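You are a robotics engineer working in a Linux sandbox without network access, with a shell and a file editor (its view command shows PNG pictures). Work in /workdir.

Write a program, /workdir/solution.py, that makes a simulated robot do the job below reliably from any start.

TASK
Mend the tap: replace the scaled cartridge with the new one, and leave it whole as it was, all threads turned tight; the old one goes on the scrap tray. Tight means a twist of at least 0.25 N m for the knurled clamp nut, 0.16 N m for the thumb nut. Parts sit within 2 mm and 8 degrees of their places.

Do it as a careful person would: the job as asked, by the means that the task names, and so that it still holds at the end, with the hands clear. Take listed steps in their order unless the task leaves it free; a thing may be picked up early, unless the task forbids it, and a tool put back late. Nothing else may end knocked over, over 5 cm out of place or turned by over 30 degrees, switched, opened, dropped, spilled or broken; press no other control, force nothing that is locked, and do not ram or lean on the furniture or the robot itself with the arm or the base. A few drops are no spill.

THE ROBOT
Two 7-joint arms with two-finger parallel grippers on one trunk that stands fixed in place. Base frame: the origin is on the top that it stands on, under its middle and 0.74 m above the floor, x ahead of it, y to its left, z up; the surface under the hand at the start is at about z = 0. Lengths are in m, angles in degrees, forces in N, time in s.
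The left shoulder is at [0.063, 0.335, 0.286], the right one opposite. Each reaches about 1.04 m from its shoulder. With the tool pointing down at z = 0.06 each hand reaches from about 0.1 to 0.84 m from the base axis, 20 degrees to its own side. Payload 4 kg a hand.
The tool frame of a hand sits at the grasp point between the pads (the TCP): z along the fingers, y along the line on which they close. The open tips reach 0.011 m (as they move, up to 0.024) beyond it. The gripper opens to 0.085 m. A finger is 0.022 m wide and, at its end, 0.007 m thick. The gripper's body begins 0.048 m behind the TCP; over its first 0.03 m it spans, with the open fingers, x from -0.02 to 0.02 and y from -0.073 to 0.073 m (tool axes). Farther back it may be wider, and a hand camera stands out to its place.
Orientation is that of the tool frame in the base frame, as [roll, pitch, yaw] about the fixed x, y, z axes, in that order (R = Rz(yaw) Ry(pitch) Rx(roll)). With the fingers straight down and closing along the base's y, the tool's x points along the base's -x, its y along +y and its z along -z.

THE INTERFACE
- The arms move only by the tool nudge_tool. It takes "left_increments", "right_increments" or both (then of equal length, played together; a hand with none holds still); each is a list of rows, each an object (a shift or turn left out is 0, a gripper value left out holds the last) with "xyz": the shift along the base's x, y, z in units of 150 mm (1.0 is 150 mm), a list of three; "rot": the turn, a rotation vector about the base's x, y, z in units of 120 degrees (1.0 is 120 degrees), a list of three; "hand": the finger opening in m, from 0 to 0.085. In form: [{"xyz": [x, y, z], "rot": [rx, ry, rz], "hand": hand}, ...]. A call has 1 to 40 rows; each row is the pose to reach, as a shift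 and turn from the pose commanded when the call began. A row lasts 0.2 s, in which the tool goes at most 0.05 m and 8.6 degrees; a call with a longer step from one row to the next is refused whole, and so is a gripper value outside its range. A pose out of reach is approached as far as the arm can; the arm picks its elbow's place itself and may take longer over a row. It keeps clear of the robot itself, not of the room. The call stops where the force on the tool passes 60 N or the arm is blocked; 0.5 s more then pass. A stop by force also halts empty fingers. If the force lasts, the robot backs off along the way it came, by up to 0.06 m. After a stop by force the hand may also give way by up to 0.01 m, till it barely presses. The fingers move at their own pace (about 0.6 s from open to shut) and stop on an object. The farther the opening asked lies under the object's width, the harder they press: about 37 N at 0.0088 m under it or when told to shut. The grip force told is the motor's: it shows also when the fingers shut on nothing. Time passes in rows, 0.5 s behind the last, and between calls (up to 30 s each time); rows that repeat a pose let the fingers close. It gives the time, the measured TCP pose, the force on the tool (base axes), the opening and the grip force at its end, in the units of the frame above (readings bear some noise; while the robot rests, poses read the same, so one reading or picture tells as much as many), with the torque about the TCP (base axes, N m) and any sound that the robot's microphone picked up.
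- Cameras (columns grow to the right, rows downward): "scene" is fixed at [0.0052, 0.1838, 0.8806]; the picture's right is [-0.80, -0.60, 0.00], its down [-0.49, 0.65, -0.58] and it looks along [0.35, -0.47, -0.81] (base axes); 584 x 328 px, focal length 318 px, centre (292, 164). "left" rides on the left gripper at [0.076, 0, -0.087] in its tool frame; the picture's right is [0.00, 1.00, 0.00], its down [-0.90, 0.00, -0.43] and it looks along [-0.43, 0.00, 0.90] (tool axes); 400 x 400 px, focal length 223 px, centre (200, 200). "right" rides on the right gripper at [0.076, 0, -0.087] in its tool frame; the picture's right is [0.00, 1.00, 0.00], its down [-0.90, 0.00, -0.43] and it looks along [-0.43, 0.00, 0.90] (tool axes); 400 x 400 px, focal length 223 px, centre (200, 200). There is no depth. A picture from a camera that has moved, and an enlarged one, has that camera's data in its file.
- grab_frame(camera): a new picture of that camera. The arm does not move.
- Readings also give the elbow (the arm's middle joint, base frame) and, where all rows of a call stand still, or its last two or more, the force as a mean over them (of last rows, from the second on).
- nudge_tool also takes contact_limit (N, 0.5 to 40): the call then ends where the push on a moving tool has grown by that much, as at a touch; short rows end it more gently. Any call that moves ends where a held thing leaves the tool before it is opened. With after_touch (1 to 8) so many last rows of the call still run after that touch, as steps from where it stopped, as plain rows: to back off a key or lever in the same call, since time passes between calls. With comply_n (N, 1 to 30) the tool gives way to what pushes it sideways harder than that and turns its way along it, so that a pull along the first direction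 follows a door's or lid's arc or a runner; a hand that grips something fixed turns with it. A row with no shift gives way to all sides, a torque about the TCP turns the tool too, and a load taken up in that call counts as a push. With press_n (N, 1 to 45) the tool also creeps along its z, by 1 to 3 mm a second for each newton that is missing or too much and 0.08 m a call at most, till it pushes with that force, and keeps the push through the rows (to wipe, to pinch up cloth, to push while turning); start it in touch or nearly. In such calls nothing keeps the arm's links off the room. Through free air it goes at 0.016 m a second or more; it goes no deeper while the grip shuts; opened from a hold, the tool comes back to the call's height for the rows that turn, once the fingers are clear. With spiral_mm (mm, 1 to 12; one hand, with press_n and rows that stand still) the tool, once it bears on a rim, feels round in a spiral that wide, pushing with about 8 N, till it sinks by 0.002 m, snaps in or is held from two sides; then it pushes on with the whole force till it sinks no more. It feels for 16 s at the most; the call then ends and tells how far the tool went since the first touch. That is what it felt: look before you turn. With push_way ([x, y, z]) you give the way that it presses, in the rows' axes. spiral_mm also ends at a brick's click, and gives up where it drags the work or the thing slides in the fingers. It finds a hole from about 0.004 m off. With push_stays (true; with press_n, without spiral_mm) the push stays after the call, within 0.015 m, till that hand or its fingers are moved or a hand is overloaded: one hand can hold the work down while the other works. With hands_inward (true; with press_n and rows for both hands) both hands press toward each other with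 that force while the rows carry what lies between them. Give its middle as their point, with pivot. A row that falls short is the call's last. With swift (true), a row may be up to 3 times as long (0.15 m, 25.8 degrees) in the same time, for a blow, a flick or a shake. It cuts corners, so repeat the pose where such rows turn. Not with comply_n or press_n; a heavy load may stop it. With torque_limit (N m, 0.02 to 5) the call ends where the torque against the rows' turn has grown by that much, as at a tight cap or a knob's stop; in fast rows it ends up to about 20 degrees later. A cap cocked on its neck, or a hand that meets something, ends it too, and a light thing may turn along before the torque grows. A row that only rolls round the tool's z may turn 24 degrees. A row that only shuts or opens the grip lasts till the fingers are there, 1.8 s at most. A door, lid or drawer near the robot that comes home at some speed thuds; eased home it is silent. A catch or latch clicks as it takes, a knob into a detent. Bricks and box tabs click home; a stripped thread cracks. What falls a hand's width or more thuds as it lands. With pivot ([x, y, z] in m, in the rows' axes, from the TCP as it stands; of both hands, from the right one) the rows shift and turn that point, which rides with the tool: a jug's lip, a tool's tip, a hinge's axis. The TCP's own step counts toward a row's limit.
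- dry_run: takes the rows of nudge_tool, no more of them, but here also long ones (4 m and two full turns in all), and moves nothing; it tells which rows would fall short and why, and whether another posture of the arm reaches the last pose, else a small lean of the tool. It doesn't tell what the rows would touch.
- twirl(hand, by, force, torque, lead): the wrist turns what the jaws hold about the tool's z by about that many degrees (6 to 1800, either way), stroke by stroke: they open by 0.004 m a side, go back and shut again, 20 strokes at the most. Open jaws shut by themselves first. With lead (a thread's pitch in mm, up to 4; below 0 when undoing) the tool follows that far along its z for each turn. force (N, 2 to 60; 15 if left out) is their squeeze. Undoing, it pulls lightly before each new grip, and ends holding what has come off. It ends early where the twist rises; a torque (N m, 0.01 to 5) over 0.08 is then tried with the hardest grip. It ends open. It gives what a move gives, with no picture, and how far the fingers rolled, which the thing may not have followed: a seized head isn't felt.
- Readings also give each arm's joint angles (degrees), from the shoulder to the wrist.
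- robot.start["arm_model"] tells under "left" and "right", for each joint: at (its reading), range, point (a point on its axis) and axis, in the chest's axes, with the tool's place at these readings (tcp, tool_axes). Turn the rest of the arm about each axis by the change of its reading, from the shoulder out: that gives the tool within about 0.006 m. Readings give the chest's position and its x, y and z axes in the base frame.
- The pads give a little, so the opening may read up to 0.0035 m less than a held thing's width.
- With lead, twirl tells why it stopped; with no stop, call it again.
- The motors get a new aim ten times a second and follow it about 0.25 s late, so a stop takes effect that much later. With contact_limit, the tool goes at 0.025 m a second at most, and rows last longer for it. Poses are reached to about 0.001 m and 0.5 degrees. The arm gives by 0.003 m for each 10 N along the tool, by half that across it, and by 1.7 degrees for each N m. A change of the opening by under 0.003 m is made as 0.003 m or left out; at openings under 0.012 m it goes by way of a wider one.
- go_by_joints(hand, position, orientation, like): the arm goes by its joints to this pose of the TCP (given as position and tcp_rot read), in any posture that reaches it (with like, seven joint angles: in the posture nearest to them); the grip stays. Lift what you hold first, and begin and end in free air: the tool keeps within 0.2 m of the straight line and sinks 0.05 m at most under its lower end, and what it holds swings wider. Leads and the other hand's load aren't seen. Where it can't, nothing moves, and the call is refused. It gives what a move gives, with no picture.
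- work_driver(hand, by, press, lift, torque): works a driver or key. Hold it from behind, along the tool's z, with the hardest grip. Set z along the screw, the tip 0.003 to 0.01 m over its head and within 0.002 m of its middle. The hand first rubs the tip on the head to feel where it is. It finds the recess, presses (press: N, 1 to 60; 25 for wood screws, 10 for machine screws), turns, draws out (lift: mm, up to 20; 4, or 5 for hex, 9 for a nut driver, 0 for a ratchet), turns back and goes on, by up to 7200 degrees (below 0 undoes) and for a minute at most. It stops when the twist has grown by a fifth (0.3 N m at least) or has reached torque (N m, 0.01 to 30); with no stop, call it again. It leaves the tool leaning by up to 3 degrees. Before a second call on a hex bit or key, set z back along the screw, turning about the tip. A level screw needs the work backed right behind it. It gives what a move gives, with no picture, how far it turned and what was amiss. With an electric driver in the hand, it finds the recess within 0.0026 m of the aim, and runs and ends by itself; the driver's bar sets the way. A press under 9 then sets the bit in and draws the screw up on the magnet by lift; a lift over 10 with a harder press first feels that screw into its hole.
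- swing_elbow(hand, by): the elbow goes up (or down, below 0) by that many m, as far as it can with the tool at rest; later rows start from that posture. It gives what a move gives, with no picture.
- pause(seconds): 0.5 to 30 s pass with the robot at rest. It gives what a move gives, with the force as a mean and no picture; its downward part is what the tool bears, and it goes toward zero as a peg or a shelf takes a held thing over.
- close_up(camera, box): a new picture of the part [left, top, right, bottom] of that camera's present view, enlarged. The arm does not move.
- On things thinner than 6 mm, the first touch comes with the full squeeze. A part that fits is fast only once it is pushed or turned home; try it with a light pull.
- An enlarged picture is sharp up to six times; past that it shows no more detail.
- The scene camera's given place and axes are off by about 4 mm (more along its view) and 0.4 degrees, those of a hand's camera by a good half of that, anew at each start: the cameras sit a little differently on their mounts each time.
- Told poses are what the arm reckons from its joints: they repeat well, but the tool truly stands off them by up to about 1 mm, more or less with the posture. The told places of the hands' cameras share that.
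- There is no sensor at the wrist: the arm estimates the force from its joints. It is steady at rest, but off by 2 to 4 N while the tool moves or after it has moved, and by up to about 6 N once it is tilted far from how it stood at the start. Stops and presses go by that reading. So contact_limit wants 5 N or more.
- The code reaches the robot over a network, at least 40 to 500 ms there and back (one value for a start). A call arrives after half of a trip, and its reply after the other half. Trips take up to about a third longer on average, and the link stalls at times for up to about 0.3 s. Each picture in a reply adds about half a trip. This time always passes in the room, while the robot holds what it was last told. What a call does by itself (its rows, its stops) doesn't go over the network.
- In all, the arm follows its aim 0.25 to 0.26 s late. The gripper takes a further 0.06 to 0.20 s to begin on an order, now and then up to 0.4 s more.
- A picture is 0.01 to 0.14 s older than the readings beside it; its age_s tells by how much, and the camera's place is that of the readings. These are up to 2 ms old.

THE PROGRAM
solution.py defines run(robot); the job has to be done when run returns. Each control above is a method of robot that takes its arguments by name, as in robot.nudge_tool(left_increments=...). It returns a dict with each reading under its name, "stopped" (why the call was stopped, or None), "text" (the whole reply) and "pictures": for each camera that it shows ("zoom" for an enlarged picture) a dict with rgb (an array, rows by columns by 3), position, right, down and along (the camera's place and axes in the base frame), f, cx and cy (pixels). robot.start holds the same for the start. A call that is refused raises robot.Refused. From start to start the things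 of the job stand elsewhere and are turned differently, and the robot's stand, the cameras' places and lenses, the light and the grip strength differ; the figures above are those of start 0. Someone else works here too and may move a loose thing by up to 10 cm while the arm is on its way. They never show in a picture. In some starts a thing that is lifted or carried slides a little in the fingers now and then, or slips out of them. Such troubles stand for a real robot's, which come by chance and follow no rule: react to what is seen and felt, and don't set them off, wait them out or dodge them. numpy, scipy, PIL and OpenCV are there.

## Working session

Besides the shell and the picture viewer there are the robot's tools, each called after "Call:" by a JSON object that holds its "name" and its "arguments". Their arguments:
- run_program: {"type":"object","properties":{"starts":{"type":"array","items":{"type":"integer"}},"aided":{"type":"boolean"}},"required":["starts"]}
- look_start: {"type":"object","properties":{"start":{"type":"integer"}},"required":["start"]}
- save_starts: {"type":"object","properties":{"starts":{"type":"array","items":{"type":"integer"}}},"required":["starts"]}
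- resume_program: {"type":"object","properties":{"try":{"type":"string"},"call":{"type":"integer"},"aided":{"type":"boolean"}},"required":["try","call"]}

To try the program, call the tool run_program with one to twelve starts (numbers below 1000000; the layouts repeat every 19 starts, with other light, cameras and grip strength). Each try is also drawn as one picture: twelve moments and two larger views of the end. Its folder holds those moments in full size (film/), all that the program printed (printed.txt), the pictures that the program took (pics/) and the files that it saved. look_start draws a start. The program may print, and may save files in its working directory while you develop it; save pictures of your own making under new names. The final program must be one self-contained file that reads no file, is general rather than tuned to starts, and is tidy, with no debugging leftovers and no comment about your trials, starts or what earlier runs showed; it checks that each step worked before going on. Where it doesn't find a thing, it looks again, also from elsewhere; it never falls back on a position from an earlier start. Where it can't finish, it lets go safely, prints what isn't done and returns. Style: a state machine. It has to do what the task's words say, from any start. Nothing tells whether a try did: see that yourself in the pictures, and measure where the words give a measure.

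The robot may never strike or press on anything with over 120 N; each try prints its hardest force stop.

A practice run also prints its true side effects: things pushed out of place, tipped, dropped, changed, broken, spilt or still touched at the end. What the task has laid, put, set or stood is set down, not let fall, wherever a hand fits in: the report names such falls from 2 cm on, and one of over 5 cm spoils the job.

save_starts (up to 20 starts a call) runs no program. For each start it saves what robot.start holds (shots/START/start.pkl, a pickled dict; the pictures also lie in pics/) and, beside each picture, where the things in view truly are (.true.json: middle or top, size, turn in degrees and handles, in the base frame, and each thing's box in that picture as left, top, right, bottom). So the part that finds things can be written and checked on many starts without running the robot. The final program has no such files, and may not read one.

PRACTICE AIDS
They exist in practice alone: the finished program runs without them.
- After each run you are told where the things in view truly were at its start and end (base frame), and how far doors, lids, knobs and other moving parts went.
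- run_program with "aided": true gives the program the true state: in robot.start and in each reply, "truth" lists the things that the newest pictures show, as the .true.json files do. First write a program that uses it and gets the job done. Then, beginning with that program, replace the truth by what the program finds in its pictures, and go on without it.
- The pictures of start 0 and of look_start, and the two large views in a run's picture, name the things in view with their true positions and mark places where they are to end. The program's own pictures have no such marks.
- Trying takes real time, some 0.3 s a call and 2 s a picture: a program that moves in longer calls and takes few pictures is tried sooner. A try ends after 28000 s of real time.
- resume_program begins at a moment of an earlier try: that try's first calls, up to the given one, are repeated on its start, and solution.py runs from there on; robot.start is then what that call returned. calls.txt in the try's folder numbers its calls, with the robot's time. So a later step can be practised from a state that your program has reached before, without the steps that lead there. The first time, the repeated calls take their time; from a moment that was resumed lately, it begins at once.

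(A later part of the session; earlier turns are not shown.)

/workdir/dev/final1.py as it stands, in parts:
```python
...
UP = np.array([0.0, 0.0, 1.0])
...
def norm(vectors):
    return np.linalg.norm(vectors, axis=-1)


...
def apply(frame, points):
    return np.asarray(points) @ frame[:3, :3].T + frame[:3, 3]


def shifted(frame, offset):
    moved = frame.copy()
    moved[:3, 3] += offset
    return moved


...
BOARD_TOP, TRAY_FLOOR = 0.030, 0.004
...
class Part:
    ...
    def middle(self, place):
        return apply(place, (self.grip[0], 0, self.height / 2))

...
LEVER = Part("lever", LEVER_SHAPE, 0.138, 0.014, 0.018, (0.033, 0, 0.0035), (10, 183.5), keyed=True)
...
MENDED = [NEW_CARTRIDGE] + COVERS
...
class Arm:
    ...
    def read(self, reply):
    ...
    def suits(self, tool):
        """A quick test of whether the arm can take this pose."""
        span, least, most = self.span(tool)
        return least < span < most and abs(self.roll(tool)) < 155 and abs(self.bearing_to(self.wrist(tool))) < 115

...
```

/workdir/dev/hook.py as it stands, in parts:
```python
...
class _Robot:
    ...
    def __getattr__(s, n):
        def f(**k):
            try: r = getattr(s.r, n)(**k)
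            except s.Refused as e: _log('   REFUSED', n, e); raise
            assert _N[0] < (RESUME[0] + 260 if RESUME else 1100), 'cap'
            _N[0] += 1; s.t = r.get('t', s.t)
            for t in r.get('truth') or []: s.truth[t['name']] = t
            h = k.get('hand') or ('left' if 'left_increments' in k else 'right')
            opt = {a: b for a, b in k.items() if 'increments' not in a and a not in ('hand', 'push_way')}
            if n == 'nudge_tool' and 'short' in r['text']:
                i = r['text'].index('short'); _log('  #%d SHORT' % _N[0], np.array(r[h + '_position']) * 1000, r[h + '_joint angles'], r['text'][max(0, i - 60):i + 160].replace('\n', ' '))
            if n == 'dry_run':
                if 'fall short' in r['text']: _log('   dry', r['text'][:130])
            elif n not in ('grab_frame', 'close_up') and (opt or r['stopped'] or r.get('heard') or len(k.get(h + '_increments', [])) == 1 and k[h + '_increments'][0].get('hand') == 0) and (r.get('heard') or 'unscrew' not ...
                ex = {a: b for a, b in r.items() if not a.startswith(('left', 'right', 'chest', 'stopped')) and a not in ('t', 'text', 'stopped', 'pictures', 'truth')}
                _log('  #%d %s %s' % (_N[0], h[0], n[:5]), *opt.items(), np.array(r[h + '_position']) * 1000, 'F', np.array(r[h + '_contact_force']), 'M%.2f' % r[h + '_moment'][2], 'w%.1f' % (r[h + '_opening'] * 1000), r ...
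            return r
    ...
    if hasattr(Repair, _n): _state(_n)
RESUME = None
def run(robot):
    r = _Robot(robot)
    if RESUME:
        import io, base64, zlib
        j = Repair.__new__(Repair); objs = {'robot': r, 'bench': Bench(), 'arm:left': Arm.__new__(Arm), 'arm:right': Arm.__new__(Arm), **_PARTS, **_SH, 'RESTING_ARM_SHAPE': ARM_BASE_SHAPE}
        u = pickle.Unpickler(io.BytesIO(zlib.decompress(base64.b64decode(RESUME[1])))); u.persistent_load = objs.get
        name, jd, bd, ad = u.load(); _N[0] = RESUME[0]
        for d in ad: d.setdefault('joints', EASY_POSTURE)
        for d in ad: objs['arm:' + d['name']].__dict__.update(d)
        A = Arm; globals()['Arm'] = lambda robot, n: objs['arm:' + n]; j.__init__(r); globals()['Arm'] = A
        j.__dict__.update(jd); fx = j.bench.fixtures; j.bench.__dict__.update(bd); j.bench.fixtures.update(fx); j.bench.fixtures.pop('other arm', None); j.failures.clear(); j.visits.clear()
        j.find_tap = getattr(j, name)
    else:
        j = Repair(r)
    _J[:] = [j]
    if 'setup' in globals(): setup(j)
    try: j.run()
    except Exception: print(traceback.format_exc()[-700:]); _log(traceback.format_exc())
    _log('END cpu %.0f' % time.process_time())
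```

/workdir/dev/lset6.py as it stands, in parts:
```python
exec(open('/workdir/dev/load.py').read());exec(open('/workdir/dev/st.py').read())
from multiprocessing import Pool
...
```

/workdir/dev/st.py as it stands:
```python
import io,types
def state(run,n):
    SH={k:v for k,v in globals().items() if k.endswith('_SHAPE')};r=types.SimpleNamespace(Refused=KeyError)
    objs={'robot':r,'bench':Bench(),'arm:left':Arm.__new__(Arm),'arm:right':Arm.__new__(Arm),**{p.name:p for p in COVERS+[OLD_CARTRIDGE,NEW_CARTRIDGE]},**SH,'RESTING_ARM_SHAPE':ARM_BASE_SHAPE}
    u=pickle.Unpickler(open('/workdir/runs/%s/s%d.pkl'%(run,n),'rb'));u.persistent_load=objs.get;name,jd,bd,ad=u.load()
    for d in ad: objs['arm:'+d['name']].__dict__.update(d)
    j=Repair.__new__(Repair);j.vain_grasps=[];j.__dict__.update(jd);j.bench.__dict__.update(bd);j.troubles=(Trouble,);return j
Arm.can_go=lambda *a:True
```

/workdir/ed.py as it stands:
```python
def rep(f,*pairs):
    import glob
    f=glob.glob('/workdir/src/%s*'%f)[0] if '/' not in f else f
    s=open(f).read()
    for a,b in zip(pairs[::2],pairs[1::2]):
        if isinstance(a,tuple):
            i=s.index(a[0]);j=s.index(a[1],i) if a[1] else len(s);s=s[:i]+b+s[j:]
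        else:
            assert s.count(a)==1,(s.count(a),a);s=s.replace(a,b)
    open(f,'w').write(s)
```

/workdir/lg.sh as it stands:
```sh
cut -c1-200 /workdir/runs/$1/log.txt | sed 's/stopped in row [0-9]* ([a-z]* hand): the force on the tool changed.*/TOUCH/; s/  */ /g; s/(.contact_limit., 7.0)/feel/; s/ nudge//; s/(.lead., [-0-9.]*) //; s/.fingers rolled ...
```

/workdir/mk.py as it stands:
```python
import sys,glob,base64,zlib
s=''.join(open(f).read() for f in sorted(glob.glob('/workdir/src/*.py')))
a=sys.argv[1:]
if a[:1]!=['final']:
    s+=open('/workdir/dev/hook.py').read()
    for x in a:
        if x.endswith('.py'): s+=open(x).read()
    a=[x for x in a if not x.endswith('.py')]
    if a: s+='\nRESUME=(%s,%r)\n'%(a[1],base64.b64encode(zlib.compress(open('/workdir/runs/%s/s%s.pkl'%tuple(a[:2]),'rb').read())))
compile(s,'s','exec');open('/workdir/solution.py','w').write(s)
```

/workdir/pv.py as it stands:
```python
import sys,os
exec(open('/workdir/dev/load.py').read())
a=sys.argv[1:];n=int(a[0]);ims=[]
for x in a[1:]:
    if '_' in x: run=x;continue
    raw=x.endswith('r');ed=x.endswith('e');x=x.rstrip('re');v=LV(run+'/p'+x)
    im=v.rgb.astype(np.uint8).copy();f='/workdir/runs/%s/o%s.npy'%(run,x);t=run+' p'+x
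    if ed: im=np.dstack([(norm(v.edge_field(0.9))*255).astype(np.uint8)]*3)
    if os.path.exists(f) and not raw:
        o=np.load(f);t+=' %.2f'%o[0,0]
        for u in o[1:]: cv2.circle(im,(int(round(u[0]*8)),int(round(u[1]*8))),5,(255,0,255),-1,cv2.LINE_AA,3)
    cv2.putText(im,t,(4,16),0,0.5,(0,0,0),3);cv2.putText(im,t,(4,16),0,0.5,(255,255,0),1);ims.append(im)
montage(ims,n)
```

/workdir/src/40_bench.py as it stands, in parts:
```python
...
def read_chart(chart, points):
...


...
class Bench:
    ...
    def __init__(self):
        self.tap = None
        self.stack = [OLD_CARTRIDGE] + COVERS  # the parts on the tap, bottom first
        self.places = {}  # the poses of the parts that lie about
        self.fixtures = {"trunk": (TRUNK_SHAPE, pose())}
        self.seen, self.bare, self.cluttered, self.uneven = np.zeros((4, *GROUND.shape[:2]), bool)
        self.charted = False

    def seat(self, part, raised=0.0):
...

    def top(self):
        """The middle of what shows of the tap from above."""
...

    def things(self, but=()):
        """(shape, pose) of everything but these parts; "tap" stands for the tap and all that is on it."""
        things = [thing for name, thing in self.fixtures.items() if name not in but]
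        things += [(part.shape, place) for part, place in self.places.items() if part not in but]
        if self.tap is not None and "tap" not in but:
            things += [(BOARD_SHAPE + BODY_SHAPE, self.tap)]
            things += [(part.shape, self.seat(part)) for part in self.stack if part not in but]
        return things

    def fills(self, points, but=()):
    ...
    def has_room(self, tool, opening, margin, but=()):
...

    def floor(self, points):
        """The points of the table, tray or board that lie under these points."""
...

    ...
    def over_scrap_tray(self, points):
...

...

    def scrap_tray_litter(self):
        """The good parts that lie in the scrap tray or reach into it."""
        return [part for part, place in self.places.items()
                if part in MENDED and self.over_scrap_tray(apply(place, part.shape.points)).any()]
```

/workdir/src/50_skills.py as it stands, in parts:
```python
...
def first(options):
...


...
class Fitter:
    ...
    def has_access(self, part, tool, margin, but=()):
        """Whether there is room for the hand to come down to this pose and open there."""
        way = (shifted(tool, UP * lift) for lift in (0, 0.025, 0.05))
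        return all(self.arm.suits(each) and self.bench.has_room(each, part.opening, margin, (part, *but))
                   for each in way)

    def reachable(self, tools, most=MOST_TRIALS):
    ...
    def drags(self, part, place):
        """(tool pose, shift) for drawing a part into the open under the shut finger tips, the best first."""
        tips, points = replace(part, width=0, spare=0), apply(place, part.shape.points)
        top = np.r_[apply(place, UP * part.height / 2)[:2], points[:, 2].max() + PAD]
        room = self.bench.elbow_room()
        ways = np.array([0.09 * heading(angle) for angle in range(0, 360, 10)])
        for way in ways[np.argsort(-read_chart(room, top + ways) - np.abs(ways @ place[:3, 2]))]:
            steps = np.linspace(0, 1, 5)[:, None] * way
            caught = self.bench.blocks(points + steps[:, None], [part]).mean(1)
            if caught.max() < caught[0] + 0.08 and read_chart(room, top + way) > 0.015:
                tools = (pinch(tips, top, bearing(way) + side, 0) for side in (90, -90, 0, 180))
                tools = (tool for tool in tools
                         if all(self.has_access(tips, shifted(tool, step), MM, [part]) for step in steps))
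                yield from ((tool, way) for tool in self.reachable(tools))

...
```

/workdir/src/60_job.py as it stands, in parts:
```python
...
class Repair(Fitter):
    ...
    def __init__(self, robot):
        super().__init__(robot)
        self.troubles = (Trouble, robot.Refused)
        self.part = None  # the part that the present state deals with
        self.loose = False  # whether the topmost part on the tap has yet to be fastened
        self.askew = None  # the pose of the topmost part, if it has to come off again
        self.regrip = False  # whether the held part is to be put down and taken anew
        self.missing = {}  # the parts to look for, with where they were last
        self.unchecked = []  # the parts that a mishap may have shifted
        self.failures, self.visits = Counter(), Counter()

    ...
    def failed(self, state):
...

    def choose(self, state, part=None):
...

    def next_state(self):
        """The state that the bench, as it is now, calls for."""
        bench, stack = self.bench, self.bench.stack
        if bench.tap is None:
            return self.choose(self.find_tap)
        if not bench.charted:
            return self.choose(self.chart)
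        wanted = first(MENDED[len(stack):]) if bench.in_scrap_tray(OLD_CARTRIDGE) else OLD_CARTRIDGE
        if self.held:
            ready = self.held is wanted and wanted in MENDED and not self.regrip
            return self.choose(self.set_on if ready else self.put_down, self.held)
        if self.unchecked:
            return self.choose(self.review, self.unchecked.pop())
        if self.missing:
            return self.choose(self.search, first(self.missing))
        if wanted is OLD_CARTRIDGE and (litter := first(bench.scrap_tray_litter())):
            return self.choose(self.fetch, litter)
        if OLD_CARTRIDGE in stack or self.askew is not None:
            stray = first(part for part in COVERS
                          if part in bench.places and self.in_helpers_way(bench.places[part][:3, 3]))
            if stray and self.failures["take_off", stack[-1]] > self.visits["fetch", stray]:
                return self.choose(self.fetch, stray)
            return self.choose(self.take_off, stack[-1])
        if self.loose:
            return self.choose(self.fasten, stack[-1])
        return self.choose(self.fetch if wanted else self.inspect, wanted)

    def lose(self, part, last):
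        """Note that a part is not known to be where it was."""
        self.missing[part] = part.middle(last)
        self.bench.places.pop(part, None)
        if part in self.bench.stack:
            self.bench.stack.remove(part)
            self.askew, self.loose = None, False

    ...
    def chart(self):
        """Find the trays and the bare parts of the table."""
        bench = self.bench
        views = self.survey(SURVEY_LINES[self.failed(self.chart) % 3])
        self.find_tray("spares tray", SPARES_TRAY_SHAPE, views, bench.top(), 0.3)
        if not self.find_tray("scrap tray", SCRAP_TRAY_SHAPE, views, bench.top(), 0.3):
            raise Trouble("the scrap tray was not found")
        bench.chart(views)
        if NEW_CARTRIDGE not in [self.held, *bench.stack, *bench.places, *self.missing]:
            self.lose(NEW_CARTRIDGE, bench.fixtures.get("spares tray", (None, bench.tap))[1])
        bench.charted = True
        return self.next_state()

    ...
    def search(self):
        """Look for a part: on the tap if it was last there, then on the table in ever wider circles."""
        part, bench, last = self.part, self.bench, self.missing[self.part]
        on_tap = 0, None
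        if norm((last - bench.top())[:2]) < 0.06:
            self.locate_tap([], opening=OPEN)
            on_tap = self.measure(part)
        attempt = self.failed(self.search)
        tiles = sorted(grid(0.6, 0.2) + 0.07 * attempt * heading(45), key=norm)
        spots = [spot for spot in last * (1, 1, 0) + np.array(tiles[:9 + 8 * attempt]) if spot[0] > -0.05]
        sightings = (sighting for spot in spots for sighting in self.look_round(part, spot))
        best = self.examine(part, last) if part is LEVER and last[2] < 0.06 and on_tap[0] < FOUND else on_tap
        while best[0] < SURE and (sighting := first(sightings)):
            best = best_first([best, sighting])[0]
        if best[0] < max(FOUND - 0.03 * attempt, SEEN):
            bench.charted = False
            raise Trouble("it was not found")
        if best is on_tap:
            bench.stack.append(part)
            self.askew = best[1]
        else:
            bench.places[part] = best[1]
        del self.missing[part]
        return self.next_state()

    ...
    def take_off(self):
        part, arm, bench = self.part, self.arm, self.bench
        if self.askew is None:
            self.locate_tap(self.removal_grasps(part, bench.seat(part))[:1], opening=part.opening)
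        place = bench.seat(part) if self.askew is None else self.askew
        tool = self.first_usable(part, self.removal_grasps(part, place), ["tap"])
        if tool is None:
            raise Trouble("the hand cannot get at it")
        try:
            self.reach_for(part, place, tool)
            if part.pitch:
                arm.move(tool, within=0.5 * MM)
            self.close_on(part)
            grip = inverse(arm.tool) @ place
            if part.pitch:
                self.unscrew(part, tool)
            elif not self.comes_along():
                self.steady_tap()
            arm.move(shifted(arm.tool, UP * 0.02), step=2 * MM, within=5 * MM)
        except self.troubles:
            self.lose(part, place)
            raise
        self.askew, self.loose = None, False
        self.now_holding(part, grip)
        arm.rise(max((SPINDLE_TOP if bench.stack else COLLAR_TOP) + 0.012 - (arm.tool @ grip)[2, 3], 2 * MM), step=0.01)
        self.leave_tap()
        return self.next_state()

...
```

```bash
cd /workdir && python - <<'E'
from ed import rep
rep('40','''        self.fixtures = {"trunk"''','''        self.missing = {}  # the parts to look for, with where they were last
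        self.fixtures = {"trunk"''',
'''    def things(self, but=()):''','''    def maybe_on_tap(self):
        """The missing parts that may still sit on the tap, or have fallen back onto it."""
        return [part for part, last in self.missing.items() if norm(last - self.top()) < 0.16]

    def things(self, but=()):''',
'''for part in self.stack if part not in but]
''','''for part in self.stack if part not in but]
            things += [(part.shape, self.seat(part, 0.015)) for part in self.maybe_on_tap() if part not in but]
''',
('    def scrap_tray_litter(self):',''),'''    def litter(self):
        """The good parts that lie on the tap's board or in the scrap tray, wholly or in part."""
        clouds = {part: apply(place, part.shape.points) for part, place in self.places.items() if part in MENDED}
        return [part for part, points in clouds.items()
                if self.floor(points)[:, 2].max() > TRAY_FLOOR or self.over_scrap_tray(points).any()]


''')
rep('50','''        """Whether there is room for the hand to come down to this pose and open there."""
        way = (shifted(tool, UP * lift) for lift in (0, 0.025, 0.05))
        return all(self.arm.suits(each) and self.bench.has_room(each, part.opening, margin, (part, *but))
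                   for each in way)
''','''        """Whether there is room for the hand to come down to this pose, and to open and shut there."""
        way = [(shifted(tool, UP * lift), part.opening) for lift in (0, 0.025, 0.05)] + [(tool, part.width)]
        return all(self.arm.suits(each) and self.bench.has_room(each, opening, margin, (part, *but))
                   for each, opening in way)
''',
'''        for way in ways[np.argsort(-read_chart(room, top + ways) - np.abs(ways @ place[:3, 2]))]:
''','''        ways = ways[np.argsort(-read_chart(room, top + ways) - np.abs(ways @ place[:3, 2]))]
        ways = ways[read_chart(room, top + ways) > 0.015]
        if self.bench.over_scrap_tray(part.middle(place)):
            ways = [(self.bench.fixtures["scrap tray"][1][:3, 3] - part.middle(place)) * (1, 1, 0)]
        for way in ways:
''',''' + 0.08 and read_chart(room, top + way) > 0.015:''',''' + 0.08:''')
s=open('src/60_job.py').read()
s=s.replace('        self.missing = {}  # the parts to look for, with where they were last\n','')
open('src/60_job.py','w').write(s)
rep('60','''        if self.missing:
            return self.choose(self.search, first(self.missing))''','''        if bench.missing:
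            return self.choose(self.search, first(bench.missing))''',
'first(bench.scrap_tray_litter())','first(bench.litter())',
'self.missing[part] = part','self.bench.missing[part] = part',
'*self.missing]','*bench.missing]',
'self.bench, self.missing[self.part]','self.bench, self.bench.missing[self.part]',
'if norm((last - bench.top())[:2]) < 0.06:','if part in bench.maybe_on_tap():',
'del self.missing[part]','del bench.missing[part]',
'''        if tool is None:
            return self.drag_out
''','''        drag_first = self.failed(self.pull_out) > self.visits["drag_out", part] and first(self.drags(part, place))
        if tool is None or drag_first:
            return self.drag_out
''')
rep('/workdir/dev/hook.py',"j.failures.clear();","j.bench.missing.update(j.__dict__.pop('missing', {})); j.failures.clear();","RESUME[0] + 260","RESUME[0] + CAP","RESUME = None","RESUME = None; CAP = 260")
rep('/workdir/dev/st.py',"j.troubles=","j.bench.missing.update(j.__dict__.pop('missing',{}));j.troubles=")
E
grep -n 'self.missing' src/6*.py src/5*.py; grep '==' runs/056_start70131/log.txt | head -12
cat > dev/r1.py <<'E'

CAP = 200
def setup(j):
    for a in (j.arm, j.helper): a.read(a.robot.start); a.least_opening = None
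    j.lose(LEVER, j.bench.seat(LEVER, 0.04)); j.held = None; j.steadying = False
    j.part = LEVER; j.find_tap = j.search
E
```

```text
== #0 t0 find_tap 
== #16 t29 calibrate 
== #40 t55 chart 
== #49 t65 search new cartridge
== #58 t83 take_off thumb nut
== #107 t218 put_down thumb nut
== #118 t232 take_off lever
== #132 t252 put_down lever
== #143 t266 take_off dome cover
== #169 t311 put_down dome cover
== #173 t313 recover dome cover
== #174 t314 review lever
```

```bash
cd /workdir && python mk.py 056_start70131 132 dev/r1.py
```

```text
(no output)
```

Call:
{"name": "resume_program", "arguments": {"try": "055_start70131", "call": 143}}

```text
start 70131: the program ran to its end; ended at 661 s after 201 calls; force stops 0; side effects: new cartridge is still touched; picture: runs/057_start70131/film.png
truly, at the start (base frame, m): new cartridge middle [0.419, 0.3, 0.036], turned -136.0 degrees; tap lever middle [0.304, 0.205, 0.149], turned -135.0 degrees; dome cover middle [0.331, 0.178, 0.12], turned -135.0 degrees; thumb nut middle [0.331, 0.178, 0.159], turned -135.0 degrees; scrap tray middle [0.161, 0.115, 0.014], turned -86.0 degrees; mixer tap leaflet middle [0.499, -0.013, 0.133], turned -136.0 degrees; spare mixer tap middle [0.319, 0.191, 0.058], turned -135.0 degrees; blue spares tray middle [0.434, 0.313, 0.006], turned -136.0 degrees
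truly, at the end (base frame, m): new cartridge middle [0.33, 0.179, 0.128], turned -133.0 degrees; tap lever middle [0.203, -0.044, 0.007], turned 7.0 degrees; knurled clamp nut middle [0.144, -0.045, 0.013], turned 174.0 degrees; dome cover middle [0.245, -0.01, 0.018], turned 44.0 degrees; thumb nut middle [0.285, 0.02, 0.007], turned 101.0 degrees; scaled cartridge middle [0.157, 0.11, 0.036], turned 41.0 degrees; scrap tray middle [0.155, 0.111, 0.014], turned -87.0 degrees; spare mixer tap middle [0.319, 0.19, 0.058], turned -135.0 degrees; blue spares tray middle [0.434, 0.313, 0.006], turned -136.0 degrees; mixer tap leaflet middle [0.499, -0.013, 0.133], turned -136.0 degrees
ution.py", line 1955, in set_on
    arm.press(15)
    ~~~~~~~~~^^^^
  File "solution.py", line 901, in press
    return self.follow([self.tool] * rows, press_n=force, push_way=[0, 0, -1], **options)
           ~~~~~~~~~~~^^^^^^^^^^^^^^^^^^^^^^^^^^^^^^^^^^^^^^^^^^^^^^^^^^^^^^^^^^^^^^^^^^^
  File "solution.py", line 849, in follow
    stopped = self.call("nudge_tool", **self.rows(poses[done:done + size], opening), **options)
  File "solution.py", line 764, in call
    reply = getattr(self.robot, control)(**arguments)
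  File "solution.py", line 2079, in f
    assert _N[0] < (RESUME[0] + CAP if RESUME else 1100), 'cap'
           ^^^^^^^^^^^^^^^^^^^^^^^^^^^^^^^^^^^^^^^^^^^^^
AssertionError: cap
```

```bash
cd /workdir && grep '==\|!!' runs/057_start70131/log.txt | cut -d' ' -f2,4- | tr '\n' ';'; python - <<'E'
from ed import rep
rep('/workdir/dev/hook.py',"    except Exception: print(","    except AssertionError: print('practice cap')\n    except Exception: print(")
E
python mk.py dev/drop3.py
```

```text
#132 search lever;#151 fetch lever;#151 pull_out lever;#165 search lever;#174 take_off dome cover;#198 put_down dome cover;#209 take_off clamp nut;#251 put_down clamp nut;#262 take_off scaled cartridge;#289 put_down scaled cartridge;#305 fetch new cartridge;#318 set_on new cartridge;
```

Call:
{"name": "run_program", "arguments": {"starts": [70131,502,503,511,520,523,525,527,529,531,533,553], "aided": true}}

```text
start 70131: the program ran to its end; ended at 1280 s after 665 calls; force stops 0; side effects: none; picture: runs/058_start70131/film.png
truly, at the start (base frame, m): new cartridge middle [0.419, 0.3, 0.036], turned -136.0 degrees; tap lever middle [0.304, 0.205, 0.149], turned -135.0 degrees; dome cover middle [0.331, 0.178, 0.12], turned -135.0 degrees; thumb nut middle [0.331, 0.178, 0.159], turned -135.0 degrees; scrap tray middle [0.161, 0.115, 0.014], turned -86.0 degrees; mixer tap leaflet middle [0.499, -0.013, 0.133], turned -136.0 degrees; spare mixer tap middle [0.319, 0.191, 0.058], turned -135.0 degrees; blue spares tray middle [0.434, 0.313, 0.006], turned -136.0 degrees
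truly, at the end (base frame, m): new cartridge middle [0.33, 0.179, 0.128], turned -135.0 degrees; tap lever middle [0.305, 0.204, 0.149], turned -135.0 degrees; dome cover middle [0.331, 0.178, 0.12], turned 106.0 degrees; thumb nut middle [0.331, 0.178, 0.159], turned 102.0 degrees; scaled cartridge middle [0.163, 0.114, 0.036], turned 51.0 degrees; scrap tray middle [0.161, 0.115, 0.014], turned -86.0 degrees
#132 put_down (lever): forced slip
#226 put_down (clamp nut): forced slip
The tap is mended.

start 502: the program ran to its end; ended at 2828 s after 1101 calls; force stops 0; side effects: none; picture: runs/058_start502/film.png
truly, at the start (base frame, m): new cartridge middle [0.183, 0.017, 0.036], turned -92.0 degrees; tap lever middle [0.171, -0.14, 0.149], turned -90.0 degrees; dome cover middle [0.208, -0.14, 0.12], turned -90.0 degrees; thumb nut middle [0.208, -0.14, 0.159], turned -90.0 degrees; scrap tray middle [0.193, -0.36, 0.014], turned 72.0 degrees; mixer tap leaflet middle [0.491, -0.192, 0.133], turned -96.0 degrees; yellow whale t-shirt middle [0.504, -0.547, 0.033], its own corners (two of the hem, then the upper outer ends) [[0.593, -0.512, 0.013], [0.51, -0.507, 0.002], [0.427, -0.479, 0.004], [0.54, -0.639, 0.001]], the middle of its top edge [0.423, -0.585, 0.006], 21% lying open; folded blue t-shirt middle [0.494, 0.244, 0.03], turned 91.0 degrees; folded grey t-shirt middle [0.498, 0.252, 0.01], turned 89.0 degrees
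truly, at the end (base frame, m): new cartridge middle [0.183, 0.017, 0.036], turned -92.0 degrees; tap lever middle [0.205, -0.108, 0.045], turned -7.0 degrees; dome cover middle [0.209, -0.139, 0.12], turned -89.0 degrees; thumb nut middle [0.33, 0.005, 0.007], turned 176.0 degrees; scaled cartridge middle [0.207, -0.139, 0.128], turned -89.0 degrees; scrap tray middle [0.193, -0.36, 0.014], turned 72.0 degrees; folded blue t-shirt middle [0.494, 0.244, 0.03], turned 91.0 degrees; folded grey t-shirt middle [0.498, 0.252, 0.01], turned 89.0 degrees; mixer tap leaflet middle [0.491, -0.192, 0.133], turned -96.0 degrees
#127 put_down (lever): forced slip
#219 search (lever): it was not found
#382 search (lever): it was not found
#584 search (lever): it was not found
#1005 search (lever): it was not found
practice cap

start 503: the program ran to its end; ended at 1220 s after 576 calls; force stops 0; side effects: none; picture: runs/058_start503/film.png
truly, at the start (base frame, m): new cartridge middle [0.247, 0.058, 0.036], turned -87.0 degrees; tap lever middle [0.221, -0.09, 0.149], turned -90.0 degrees; dome cover middle [0.258, -0.09, 0.12], turned -90.0 degrees; thumb nut middle [0.258, -0.09, 0.159], turned -90.0 degrees; scrap tray middle [0.199, -0.277, 0.014], turned 126.0 degrees; mixer tap leaflet middle [0.565, -0.096, 0.133], turned -91.0 degrees; spare mixer tap middle [0.241, -0.09, 0.058], turned -90.0 degrees
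truly, at the end (base frame, m): tap lever middle [0.221, -0.089, 0.149], turned -91.0 degrees; dome cover middle [0.258, -0.09, 0.12], turned 20.0 degrees; thumb nut middle [0.258, -0.09, 0.159], turned -52.0 degrees; scaled cartridge middle [0.201, -0.276, 0.036], turned 118.0 degrees; scrap tray middle [0.199, -0.277, 0.014], turned 126.0 degrees
#168 put_down (dome cover): forced slip
#298 set_on (new cartridge): forced slip
#503 fetch (thumb nut): it is not where it was
The tap is mended.

start 511: the program ran to its end; ended at 1357 s after 733 calls; force stops 0; side effects: none; picture: runs/058_start511/film.png
truly, at the start (base frame, m): new cartridge middle [0.183, 0.069, 0.036], turned -82.0 degrees; tap lever middle [0.17, -0.09, 0.149], turned -90.0 degrees; dome cover middle [0.208, -0.09, 0.12], turned -90.0 degrees; thumb nut middle [0.208, -0.09, 0.159], turned -90.0 degrees; scrap tray middle [0.202, -0.311, 0.014], turned -81.0 degrees; mixer tap leaflet middle [0.495, -0.153, 0.133], turned -88.0 degrees; yellow whale t-shirt middle [0.504, -0.497, 0.033], its own corners (two of the hem, then the upper outer ends) [[0.592, -0.462, 0.013], [0.51, -0.457, 0.002], [0.427, -0.429, 0.004], [0.539, -0.589, 0.001]], the middle of its top edge [0.423, -0.535, 0.006], 21% lying open; folded blue t-shirt middle [0.494, 0.294, 0.03], turned 91.0 degrees; spare mixer tap middle [0.19, -0.09, 0.058], turned -90.0 degrees
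truly, at the end (base frame, m): tap lever middle [0.171, -0.089, 0.149], turned -92.0 degrees; dome cover middle [0.209, -0.09, 0.12], turned -157.0 degrees; thumb nut middle [0.209, -0.09, 0.159], turned 54.0 degrees; scaled cartridge middle [0.207, -0.309, 0.036], turned 124.0 degrees; scrap tray middle [0.203, -0.31, 0.014], turned -81.0 degrees
#171 put_down (dome cover): forced slip
#364 set_on (clamp nut): forced slip
The tap is mended.

start 520: the program ran to its end; ended at 1559 s after 731 calls; force stops 0; side effects: none; picture: runs/058_start520/film.png
truly, at the start (base frame, m): new cartridge middle [0.232, 0.368, 0.036], turned -98.0 degrees; tap lever middle [0.22, 0.21, 0.149], turned -90.0 degrees; dome cover middle [0.258, 0.21, 0.12], turned -90.0 degrees; thumb nut middle [0.258, 0.21, 0.159], turned -90.0 degrees; scrap tray middle [0.187, -0.004, 0.014], turned 171.0 degrees; mixer tap leaflet middle [0.565, 0.18, 0.133], turned -87.0 degrees; spare mixer tap middle [0.24, 0.21, 0.058], turned -90.0 degrees; folded blue t-shirt middle [0.544, 0.594, 0.03], turned 91.0 degrees; blue spares tray middle [0.237, 0.388, 0.006], turned -98.0 degrees; folded grey t-shirt middle [0.548, 0.601, 0.01], turned 89.0 degrees
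truly, at the end (base frame, m): new cartridge middle [0.257, 0.209, 0.128], turned -90.0 degrees; tap lever middle [0.222, 0.209, 0.149], turned -90.0 degrees; dome cover middle [0.259, 0.209, 0.12], turned 125.0 degrees; thumb nut middle [0.259, 0.209, 0.159], turned 178.0 degrees; scaled cartridge middle [0.189, -0.004, 0.036], turned 128.0 degrees; scrap tray middle [0.187, -0.005, 0.014], turned 171.0 degrees; blue spares tray middle [0.237, 0.388, 0.006], turned -98.0 degrees
#128 take_off (lever): it slipped out of the fingers
#212 put_down (dome cover): forced slip
#612 set_on (lever): forced slip
The tap is mended.

start 523: the program ran to its end; ended at 2433 s after 1101 calls; force stops 0; side effects: none; picture: runs/058_start523/film.png
truly, at the start (base frame, m): new cartridge middle [0.221, 0.058, 0.036], turned -89.0 degrees; tap lever middle [0.221, -0.09, 0.149], turned -90.0 degrees; dome cover middle [0.258, -0.09, 0.12], turned -90.0 degrees; thumb nut middle [0.258, -0.09, 0.159], turned -90.0 degrees; scrap tray middle [0.261, -0.284, 0.014], turned -87.0 degrees; mixer tap leaflet middle [0.511, -0.103, 0.133], turned -81.0 degrees; yellow whale t-shirt middle [0.554, -0.497, 0.033], its own corners (two of the hem, then the upper outer ends) [[0.643, -0.462, 0.013], [0.56, -0.457, 0.002], [0.477, -0.429, 0.004], [0.59, -0.589, 0.001]], the middle of its top edge [0.473, -0.535, 0.006], 21% lying open; spare mixer tap middle [0.241, -0.09, 0.058], turned -90.0 degrees; folded blue t-shirt middle [0.544, 0.294, 0.03], turned 91.0 degrees
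truly, at the end (base frame, m): new cartridge middle [0.256, -0.09, 0.128], turned -92.0 degrees; tap lever middle [0.223, -0.092, 0.13], turned -88.0 degrees; dome cover middle [0.258, -0.09, 0.12], turned 84.0 degrees; thumb nut middle [0.338, 0.097, 0.007], turned -155.0 degrees; scaled cartridge middle [0.263, -0.284, 0.036], turned 101.0 degrees; scrap tray middle [0.261, -0.284, 0.014], turned -87.0 degrees
#136 put_down (lever): forced slip
#492 set_on (lever): forced slip
#604 search (lever): it was not found
#719 search (lever): it was not found
#918 fetch (lever): it is not where it was
practice cap

start 525: the program ran to its end; ended at 2353 s after 1101 calls; force stops 0; side effects: none; picture: runs/058_start525/film.png
truly, at the start (base frame, m): new cartridge middle [0.188, 0.022, 0.036], turned -83.0 degrees; tap lever middle [0.17, -0.14, 0.149], turned -90.0 degrees; dome cover middle [0.208, -0.14, 0.12], turned -90.0 degrees; thumb nut middle [0.208, -0.14, 0.159], turned -90.0 degrees; scrap tray middle [0.208, -0.353, 0.014], turned 126.0 degrees; yellow whale t-shirt middle [0.504, -0.547, 0.033], its own corners (two of the hem, then the upper outer ends) [[0.592, -0.512, 0.013], [0.51, -0.507, 0.002], [0.427, -0.479, 0.004], [0.539, -0.639, 0.001]], the middle of its top edge [0.423, -0.585, 0.006], 21% lying open; mixer tap leaflet middle [0.51, -0.129, 0.133], turned -95.0 degrees; folded blue t-shirt middle [0.494, 0.244, 0.03], turned 91.0 degrees; folded grey t-shirt middle [0.498, 0.251, 0.01], turned 89.0 degrees; spare mixer tap middle [0.19, -0.14, 0.058], turned -90.0 degrees
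truly, at the end (base frame, m): new cartridge middle [0.207, -0.139, 0.128], turned -91.0 degrees; tap lever middle [0.112, -0.136, 0.095], turned -103.0 degrees; dome cover middle [0.208, -0.139, 0.12], turned 90.0 degrees; thumb nut middle [0.326, -0.091, 0.007], turned -129.0 degrees; scaled cartridge middle [0.208, -0.352, 0.036], turned -155.0 degrees; scrap tray middle [0.208, -0.353, 0.014], turned 126.0 degrees; folded grey t-shirt middle [0.498, 0.251, 0.01], turned 89.0 degrees; folded blue t-shirt middle [0.494, 0.244, 0.03], turned 91.0 degrees
#99 put_down (thumb nut): forced slip
#471 set_on (lever): forced slip
#593 search (lever): it was not found
#747 search (lever): it was not found
#920 search (lever): it was not found
practice cap

start 527: the program ran to its end; ended at 1445 s after 779 calls; force stops 0; side effects: none; picture: runs/058_start527/film.png
truly, at the start (base frame, m): new cartridge middle [0.218, 0.07, 0.036], turned -90.0 degrees; tap lever middle [0.221, -0.09, 0.149], turned -90.0 degrees; dome cover middle [0.258, -0.09, 0.12], turned -90.0 degrees; thumb nut middle [0.258, -0.09, 0.159], turned -90.0 degrees; scrap tray middle [0.206, -0.341, 0.014], turned 83.0 degrees; mixer tap leaflet middle [0.507, -0.074, 0.133], turned -101.0 degrees; spare mixer tap middle [0.241, -0.09, 0.058], turned -90.0 degrees
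truly, at the end (base frame, m): tap lever middle [0.221, -0.089, 0.149], turned -92.0 degrees; dome cover middle [0.258, -0.09, 0.12], turned -51.0 degrees; thumb nut middle [0.258, -0.09, 0.159], turned -166.0 degrees; scaled cartridge middle [0.206, -0.343, 0.036], turned -43.0 degrees; scrap tray middle [0.206, -0.341, 0.014], turned 83.0 degrees
#136 put_down (lever): forced slip
#451 set_on (new cartridge): forced slip
The tap is mended.

start 529: the program ran to its end; ended at 1208 s after 644 calls; force stops 0; side effects: none; picture: runs/058_start529/film.png
truly, at the start (base frame, m): new cartridge middle [0.173, -0.038, 0.036], turned -97.0 degrees; tap lever middle [0.17, -0.19, 0.149], turned -90.0 degrees; dome cover middle [0.208, -0.19, 0.12], turned -90.0 degrees; thumb nut middle [0.208, -0.19, 0.159], turned -90.0 degrees; scrap tray middle [0.204, -0.371, 0.014], turned 161.0 degrees; yellow whale t-shirt middle [0.504, -0.597, 0.033], its own corners (two of the hem, then the upper outer ends) [[0.592, -0.562, 0.013], [0.51, -0.557, 0.002], [0.427, -0.529, 0.004], [0.539, -0.689, 0.001]], the middle of its top edge [0.423, -0.635, 0.006], 21% lying open; mixer tap leaflet middle [0.464, -0.228, 0.133], turned -82.0 degrees
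truly, at the end (base frame, m): tap lever middle [0.172, -0.188, 0.149], turned -88.0 degrees; dome cover middle [0.21, -0.187, 0.12], turned 83.0 degrees; thumb nut middle [0.21, -0.187, 0.159], turned -174.0 degrees; scaled cartridge middle [0.203, -0.37, 0.036], turned -133.0 degrees; scrap tray middle [0.204, -0.371, 0.014], turned 161.0 degrees
#125 put_down (lever): forced slip
#290 set_on (new cartridge): forced slip
The tap is mended.

start 531: the program ran to its end; ended at 1093 s after 577 calls; force stops 0; side effects: none; picture: runs/058_start531/film.png
truly, at the start (base frame, m): new cartridge middle [0.271, 0.014, 0.036], turned -99.0 degrees; tap lever middle [0.27, -0.14, 0.149], turned -90.0 degrees; dome cover middle [0.308, -0.14, 0.12], turned -90.0 degrees; thumb nut middle [0.308, -0.14, 0.159], turned -90.0 degrees; scrap tray middle [0.214, -0.397, 0.014], turned 178.0 degrees; mixer tap leaflet middle [0.61, -0.122, 0.133], turned -94.0 degrees; yellow whale t-shirt middle [0.604, -0.547, 0.033], its own corners (two of the hem, then the upper outer ends) [[0.692, -0.512, 0.013], [0.61, -0.507, 0.002], [0.527, -0.479, 0.004], [0.639, -0.639, 0.001]], the middle of its top edge [0.523, -0.585, 0.006], 21% lying open; spare mixer tap middle [0.29, -0.14, 0.058], turned -90.0 degrees; blue spares tray middle [0.276, 0.034, 0.006], turned -99.0 degrees
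truly, at the end (base frame, m): tap lever middle [0.271, -0.137, 0.149], turned -93.0 degrees; scaled cartridge middle [0.213, -0.395, 0.036], turned -130.0 degrees; scrap tray middle [0.214, -0.397, 0.014], turned 178.0 degrees
#113 put_down (thumb nut): forced slip
#143 put_down (lever): forced slip
The tap is mended.

start 533: the program ran to its end; ended at 1461 s after 814 calls; force stops 0; side effects: old cartridge was dropped, not set down; picture: runs/058_start533/film.png
truly, at the start (base frame, m): tap lever middle [0.17, -0.09, 0.149], turned -90.0 degrees; dome cover middle [0.208, -0.09, 0.12], turned -90.0 degrees; scrap tray middle [0.185, -0.251, 0.014], turned 84.0 degrees; mixer tap leaflet middle [0.475, -0.115, 0.133], turned -103.0 degrees; yellow whale t-shirt middle [0.504, -0.497, 0.033], its own corners (two of the hem, then the upper outer ends) [[0.592, -0.462, 0.013], [0.51, -0.457, 0.002], [0.427, -0.429, 0.004], [0.539, -0.589, 0.001]], the middle of its top edge [0.423, -0.535, 0.006], 21% lying open; spare mixer tap middle [0.19, -0.09, 0.058], turned -90.0 degrees
truly, at the end (base frame, m): tap lever middle [0.171, -0.088, 0.149], turned -93.0 degrees; dome cover middle [0.208, -0.09, 0.12], turned 82.0 degrees; thumb nut middle [0.208, -0.09, 0.159], turned 106.0 degrees; scaled cartridge middle [0.177, -0.236, 0.015], turned 3.0 degrees; scrap tray middle [0.185, -0.251, 0.014], turned 84.0 degrees
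#113 put_down (thumb nut): forced slip
#269 put_down (scaled cartridge): forced slip
The tap is mended.

start 553: the program ran to its end; ended at 1404 s after 840 calls; force stops 0; side effects: none; picture: runs/058_start553/film.png
truly, at the start (base frame, m): new cartridge middle [0.419, 0.3, 0.036], turned -136.0 degrees; tap lever middle [0.304, 0.205, 0.149], turned -135.0 degrees; dome cover middle [0.331, 0.178, 0.12], turned -135.0 degrees; thumb nut middle [0.331, 0.178, 0.159], turned -135.0 degrees; scrap tray middle [0.161, 0.115, 0.014], turned -86.0 degrees; mixer tap leaflet middle [0.499, -0.013, 0.133], turned -136.0 degrees; spare mixer tap middle [0.319, 0.191, 0.058], turned -135.0 degrees; blue spares tray middle [0.434, 0.313, 0.006], turned -136.0 degrees
truly, at the end (base frame, m): new cartridge middle [0.33, 0.178, 0.128], turned -136.0 degrees; tap lever middle [0.305, 0.204, 0.149], turned -136.0 degrees; dome cover middle [0.331, 0.177, 0.12], turned -158.0 degrees; thumb nut middle [0.331, 0.177, 0.159], turned 99.0 degrees; scaled cartridge middle [0.162, 0.115, 0.036], turned 61.0 degrees; scrap tray middle [0.161, 0.115, 0.014], turned -86.0 degrees
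#175 put_down (dome cover): forced slip
#342 set_on (new cartridge): forced slip
The tap is mended.
```

```bash
cd /workdir; for r in 502 523 525; do sh lg.sh 058_start$r | awk '/DROP lever/{s=""} {s=s"\n"$0} END{print s}' | grep -v 'thumb\|cartridge\|turned_to\|dry\|check_place\|fit_fallen\|check_tap\|TROUBLE\|recover' | head -11 | cut -c1-90; done
```

```text
DROP lever 0 0.203 [210.7 -91.7 203.1] y-7.6 l8.6
== #134 t269 search lever
 measure fit p[28, 29] 0.08 [ 208. -140.2 137.4] y-178.2 l1.9 1.3s
 fit_leaning fit p[28, 29] 0.12 [ 206.9 -135. 117.9] y-177.7 l21.1 1.5s
 fit_leaning fit p[28, 29] 0.20 [ 191.6 -152.9 237.6] y-45.6 l131.1 1.4s
 fit_leaning fit p[28, 29] 0.14 [ 170.1 -154.6 233.4] y-10.6 l92.9 1.4s
 fit_leaning fit p[28, 29] 0.18 [ 190.9 -152.8 236.3] y161.9 l131.2 1.3s
 likely_spots hunt p[30] 0.22 [245.9 -97.9 45.1] y0.8 l176.5 2.4s
 fit_leaning fit p[31, 32] 0.24 [ 173. -125.3 76.7] y85.8 l144.9 0.4s
 fit_leaning fit p[31, 32] 0.30 [209.8 -98.6 129.1] y-153.7 l88.4 0.4s

DROP lever 0 0.212 [224.4 -90.8 211.7] y-0.1 l9.8
== #500 t903 search lever
 measure fit p[75, 76] 0.06 [264.3 -90.3 142.2] y-179.9 l1.5 1.3s
 fit_leaning fit p[75, 76] 0.17 [256.2 -91.1 125.8] y179.4 l12.1 1.5s
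 fit_leaning fit p[75, 76] 0.30 [ 254.2 -111.3 231.3] y-68.2 l126.1 1.3s
 fit_leaning fit p[75, 76] 0.24 [ 258.8 -114.6 227.2] y-164.1 l127.7 1.3s
 fit_leaning fit p[75, 76] 0.29 [ 255.4 -116.6 226.2] y177.9 l115.7 1.3s
 likely_spots hunt p[77] 0.11 [ 126.8 -131.9 45.1] y-169.5 l176.5 1.7s
 fit_leaning fit p[78, 79] 0.19 [ 231.4 -144.8 23.6] y50.4 l147.9 0.4s
 fit_leaning fit p[78, 79] 0.09 [ 309.7 -155.7 83.4] y51.8 l86.9 0.4s

DROP lever 0 0.247 [ 155.6 -140.9 246.8] y0.3 l9.5
== #478 t850 search lever
 measure fit p[85, 86] 0.09 [ 208.1 -139.5 137.5] y179.8 l2.2 1.4s
 fit_leaning fit p[85, 86] 0.09 [ 209.7 -135.2 130.3] y178.9 l24.1 1.6s
 fit_leaning fit p[85, 86] 0.16 [ 208.4 -164.5 216.9] y-128.5 l120.7 1.5s
 fit_leaning fit p[85, 86] 0.12 [ 214. -169.1 217.7] y81.8 l113.5 1.6s
 fit_leaning fit p[85, 86] 0.20 [ 209.8 -165. 214.1] y-146.8 l122.1 1.5s
 likely_spots hunt p[87] 0.15 [ 109.4 -117.3 15.1] y-14.2 l176.5 2.4s
 fit_leaning fit p[88, 89] 0.27 [192.6 -61.6 24.1] y-179.2 l139.5 0.5s
 fit_leaning fit p[88, 89] 0.24 [189. -74.3 64.7] y-95.7 l95.9 0.4s
```

```bash
cd /workdir && python pv.py 3 058_start502 28r 30r 32r 058_start523 75r 76r 77r 058_start525 85r 83r 87r && python -c "
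from PIL import Image
i=Image.open('/workdir/v/a.png');i.resize((i.width*4//5,i.height*4//5),Image.LANCZOS).save('/workdir/v/a.png')"
```

```text
(no output)
```

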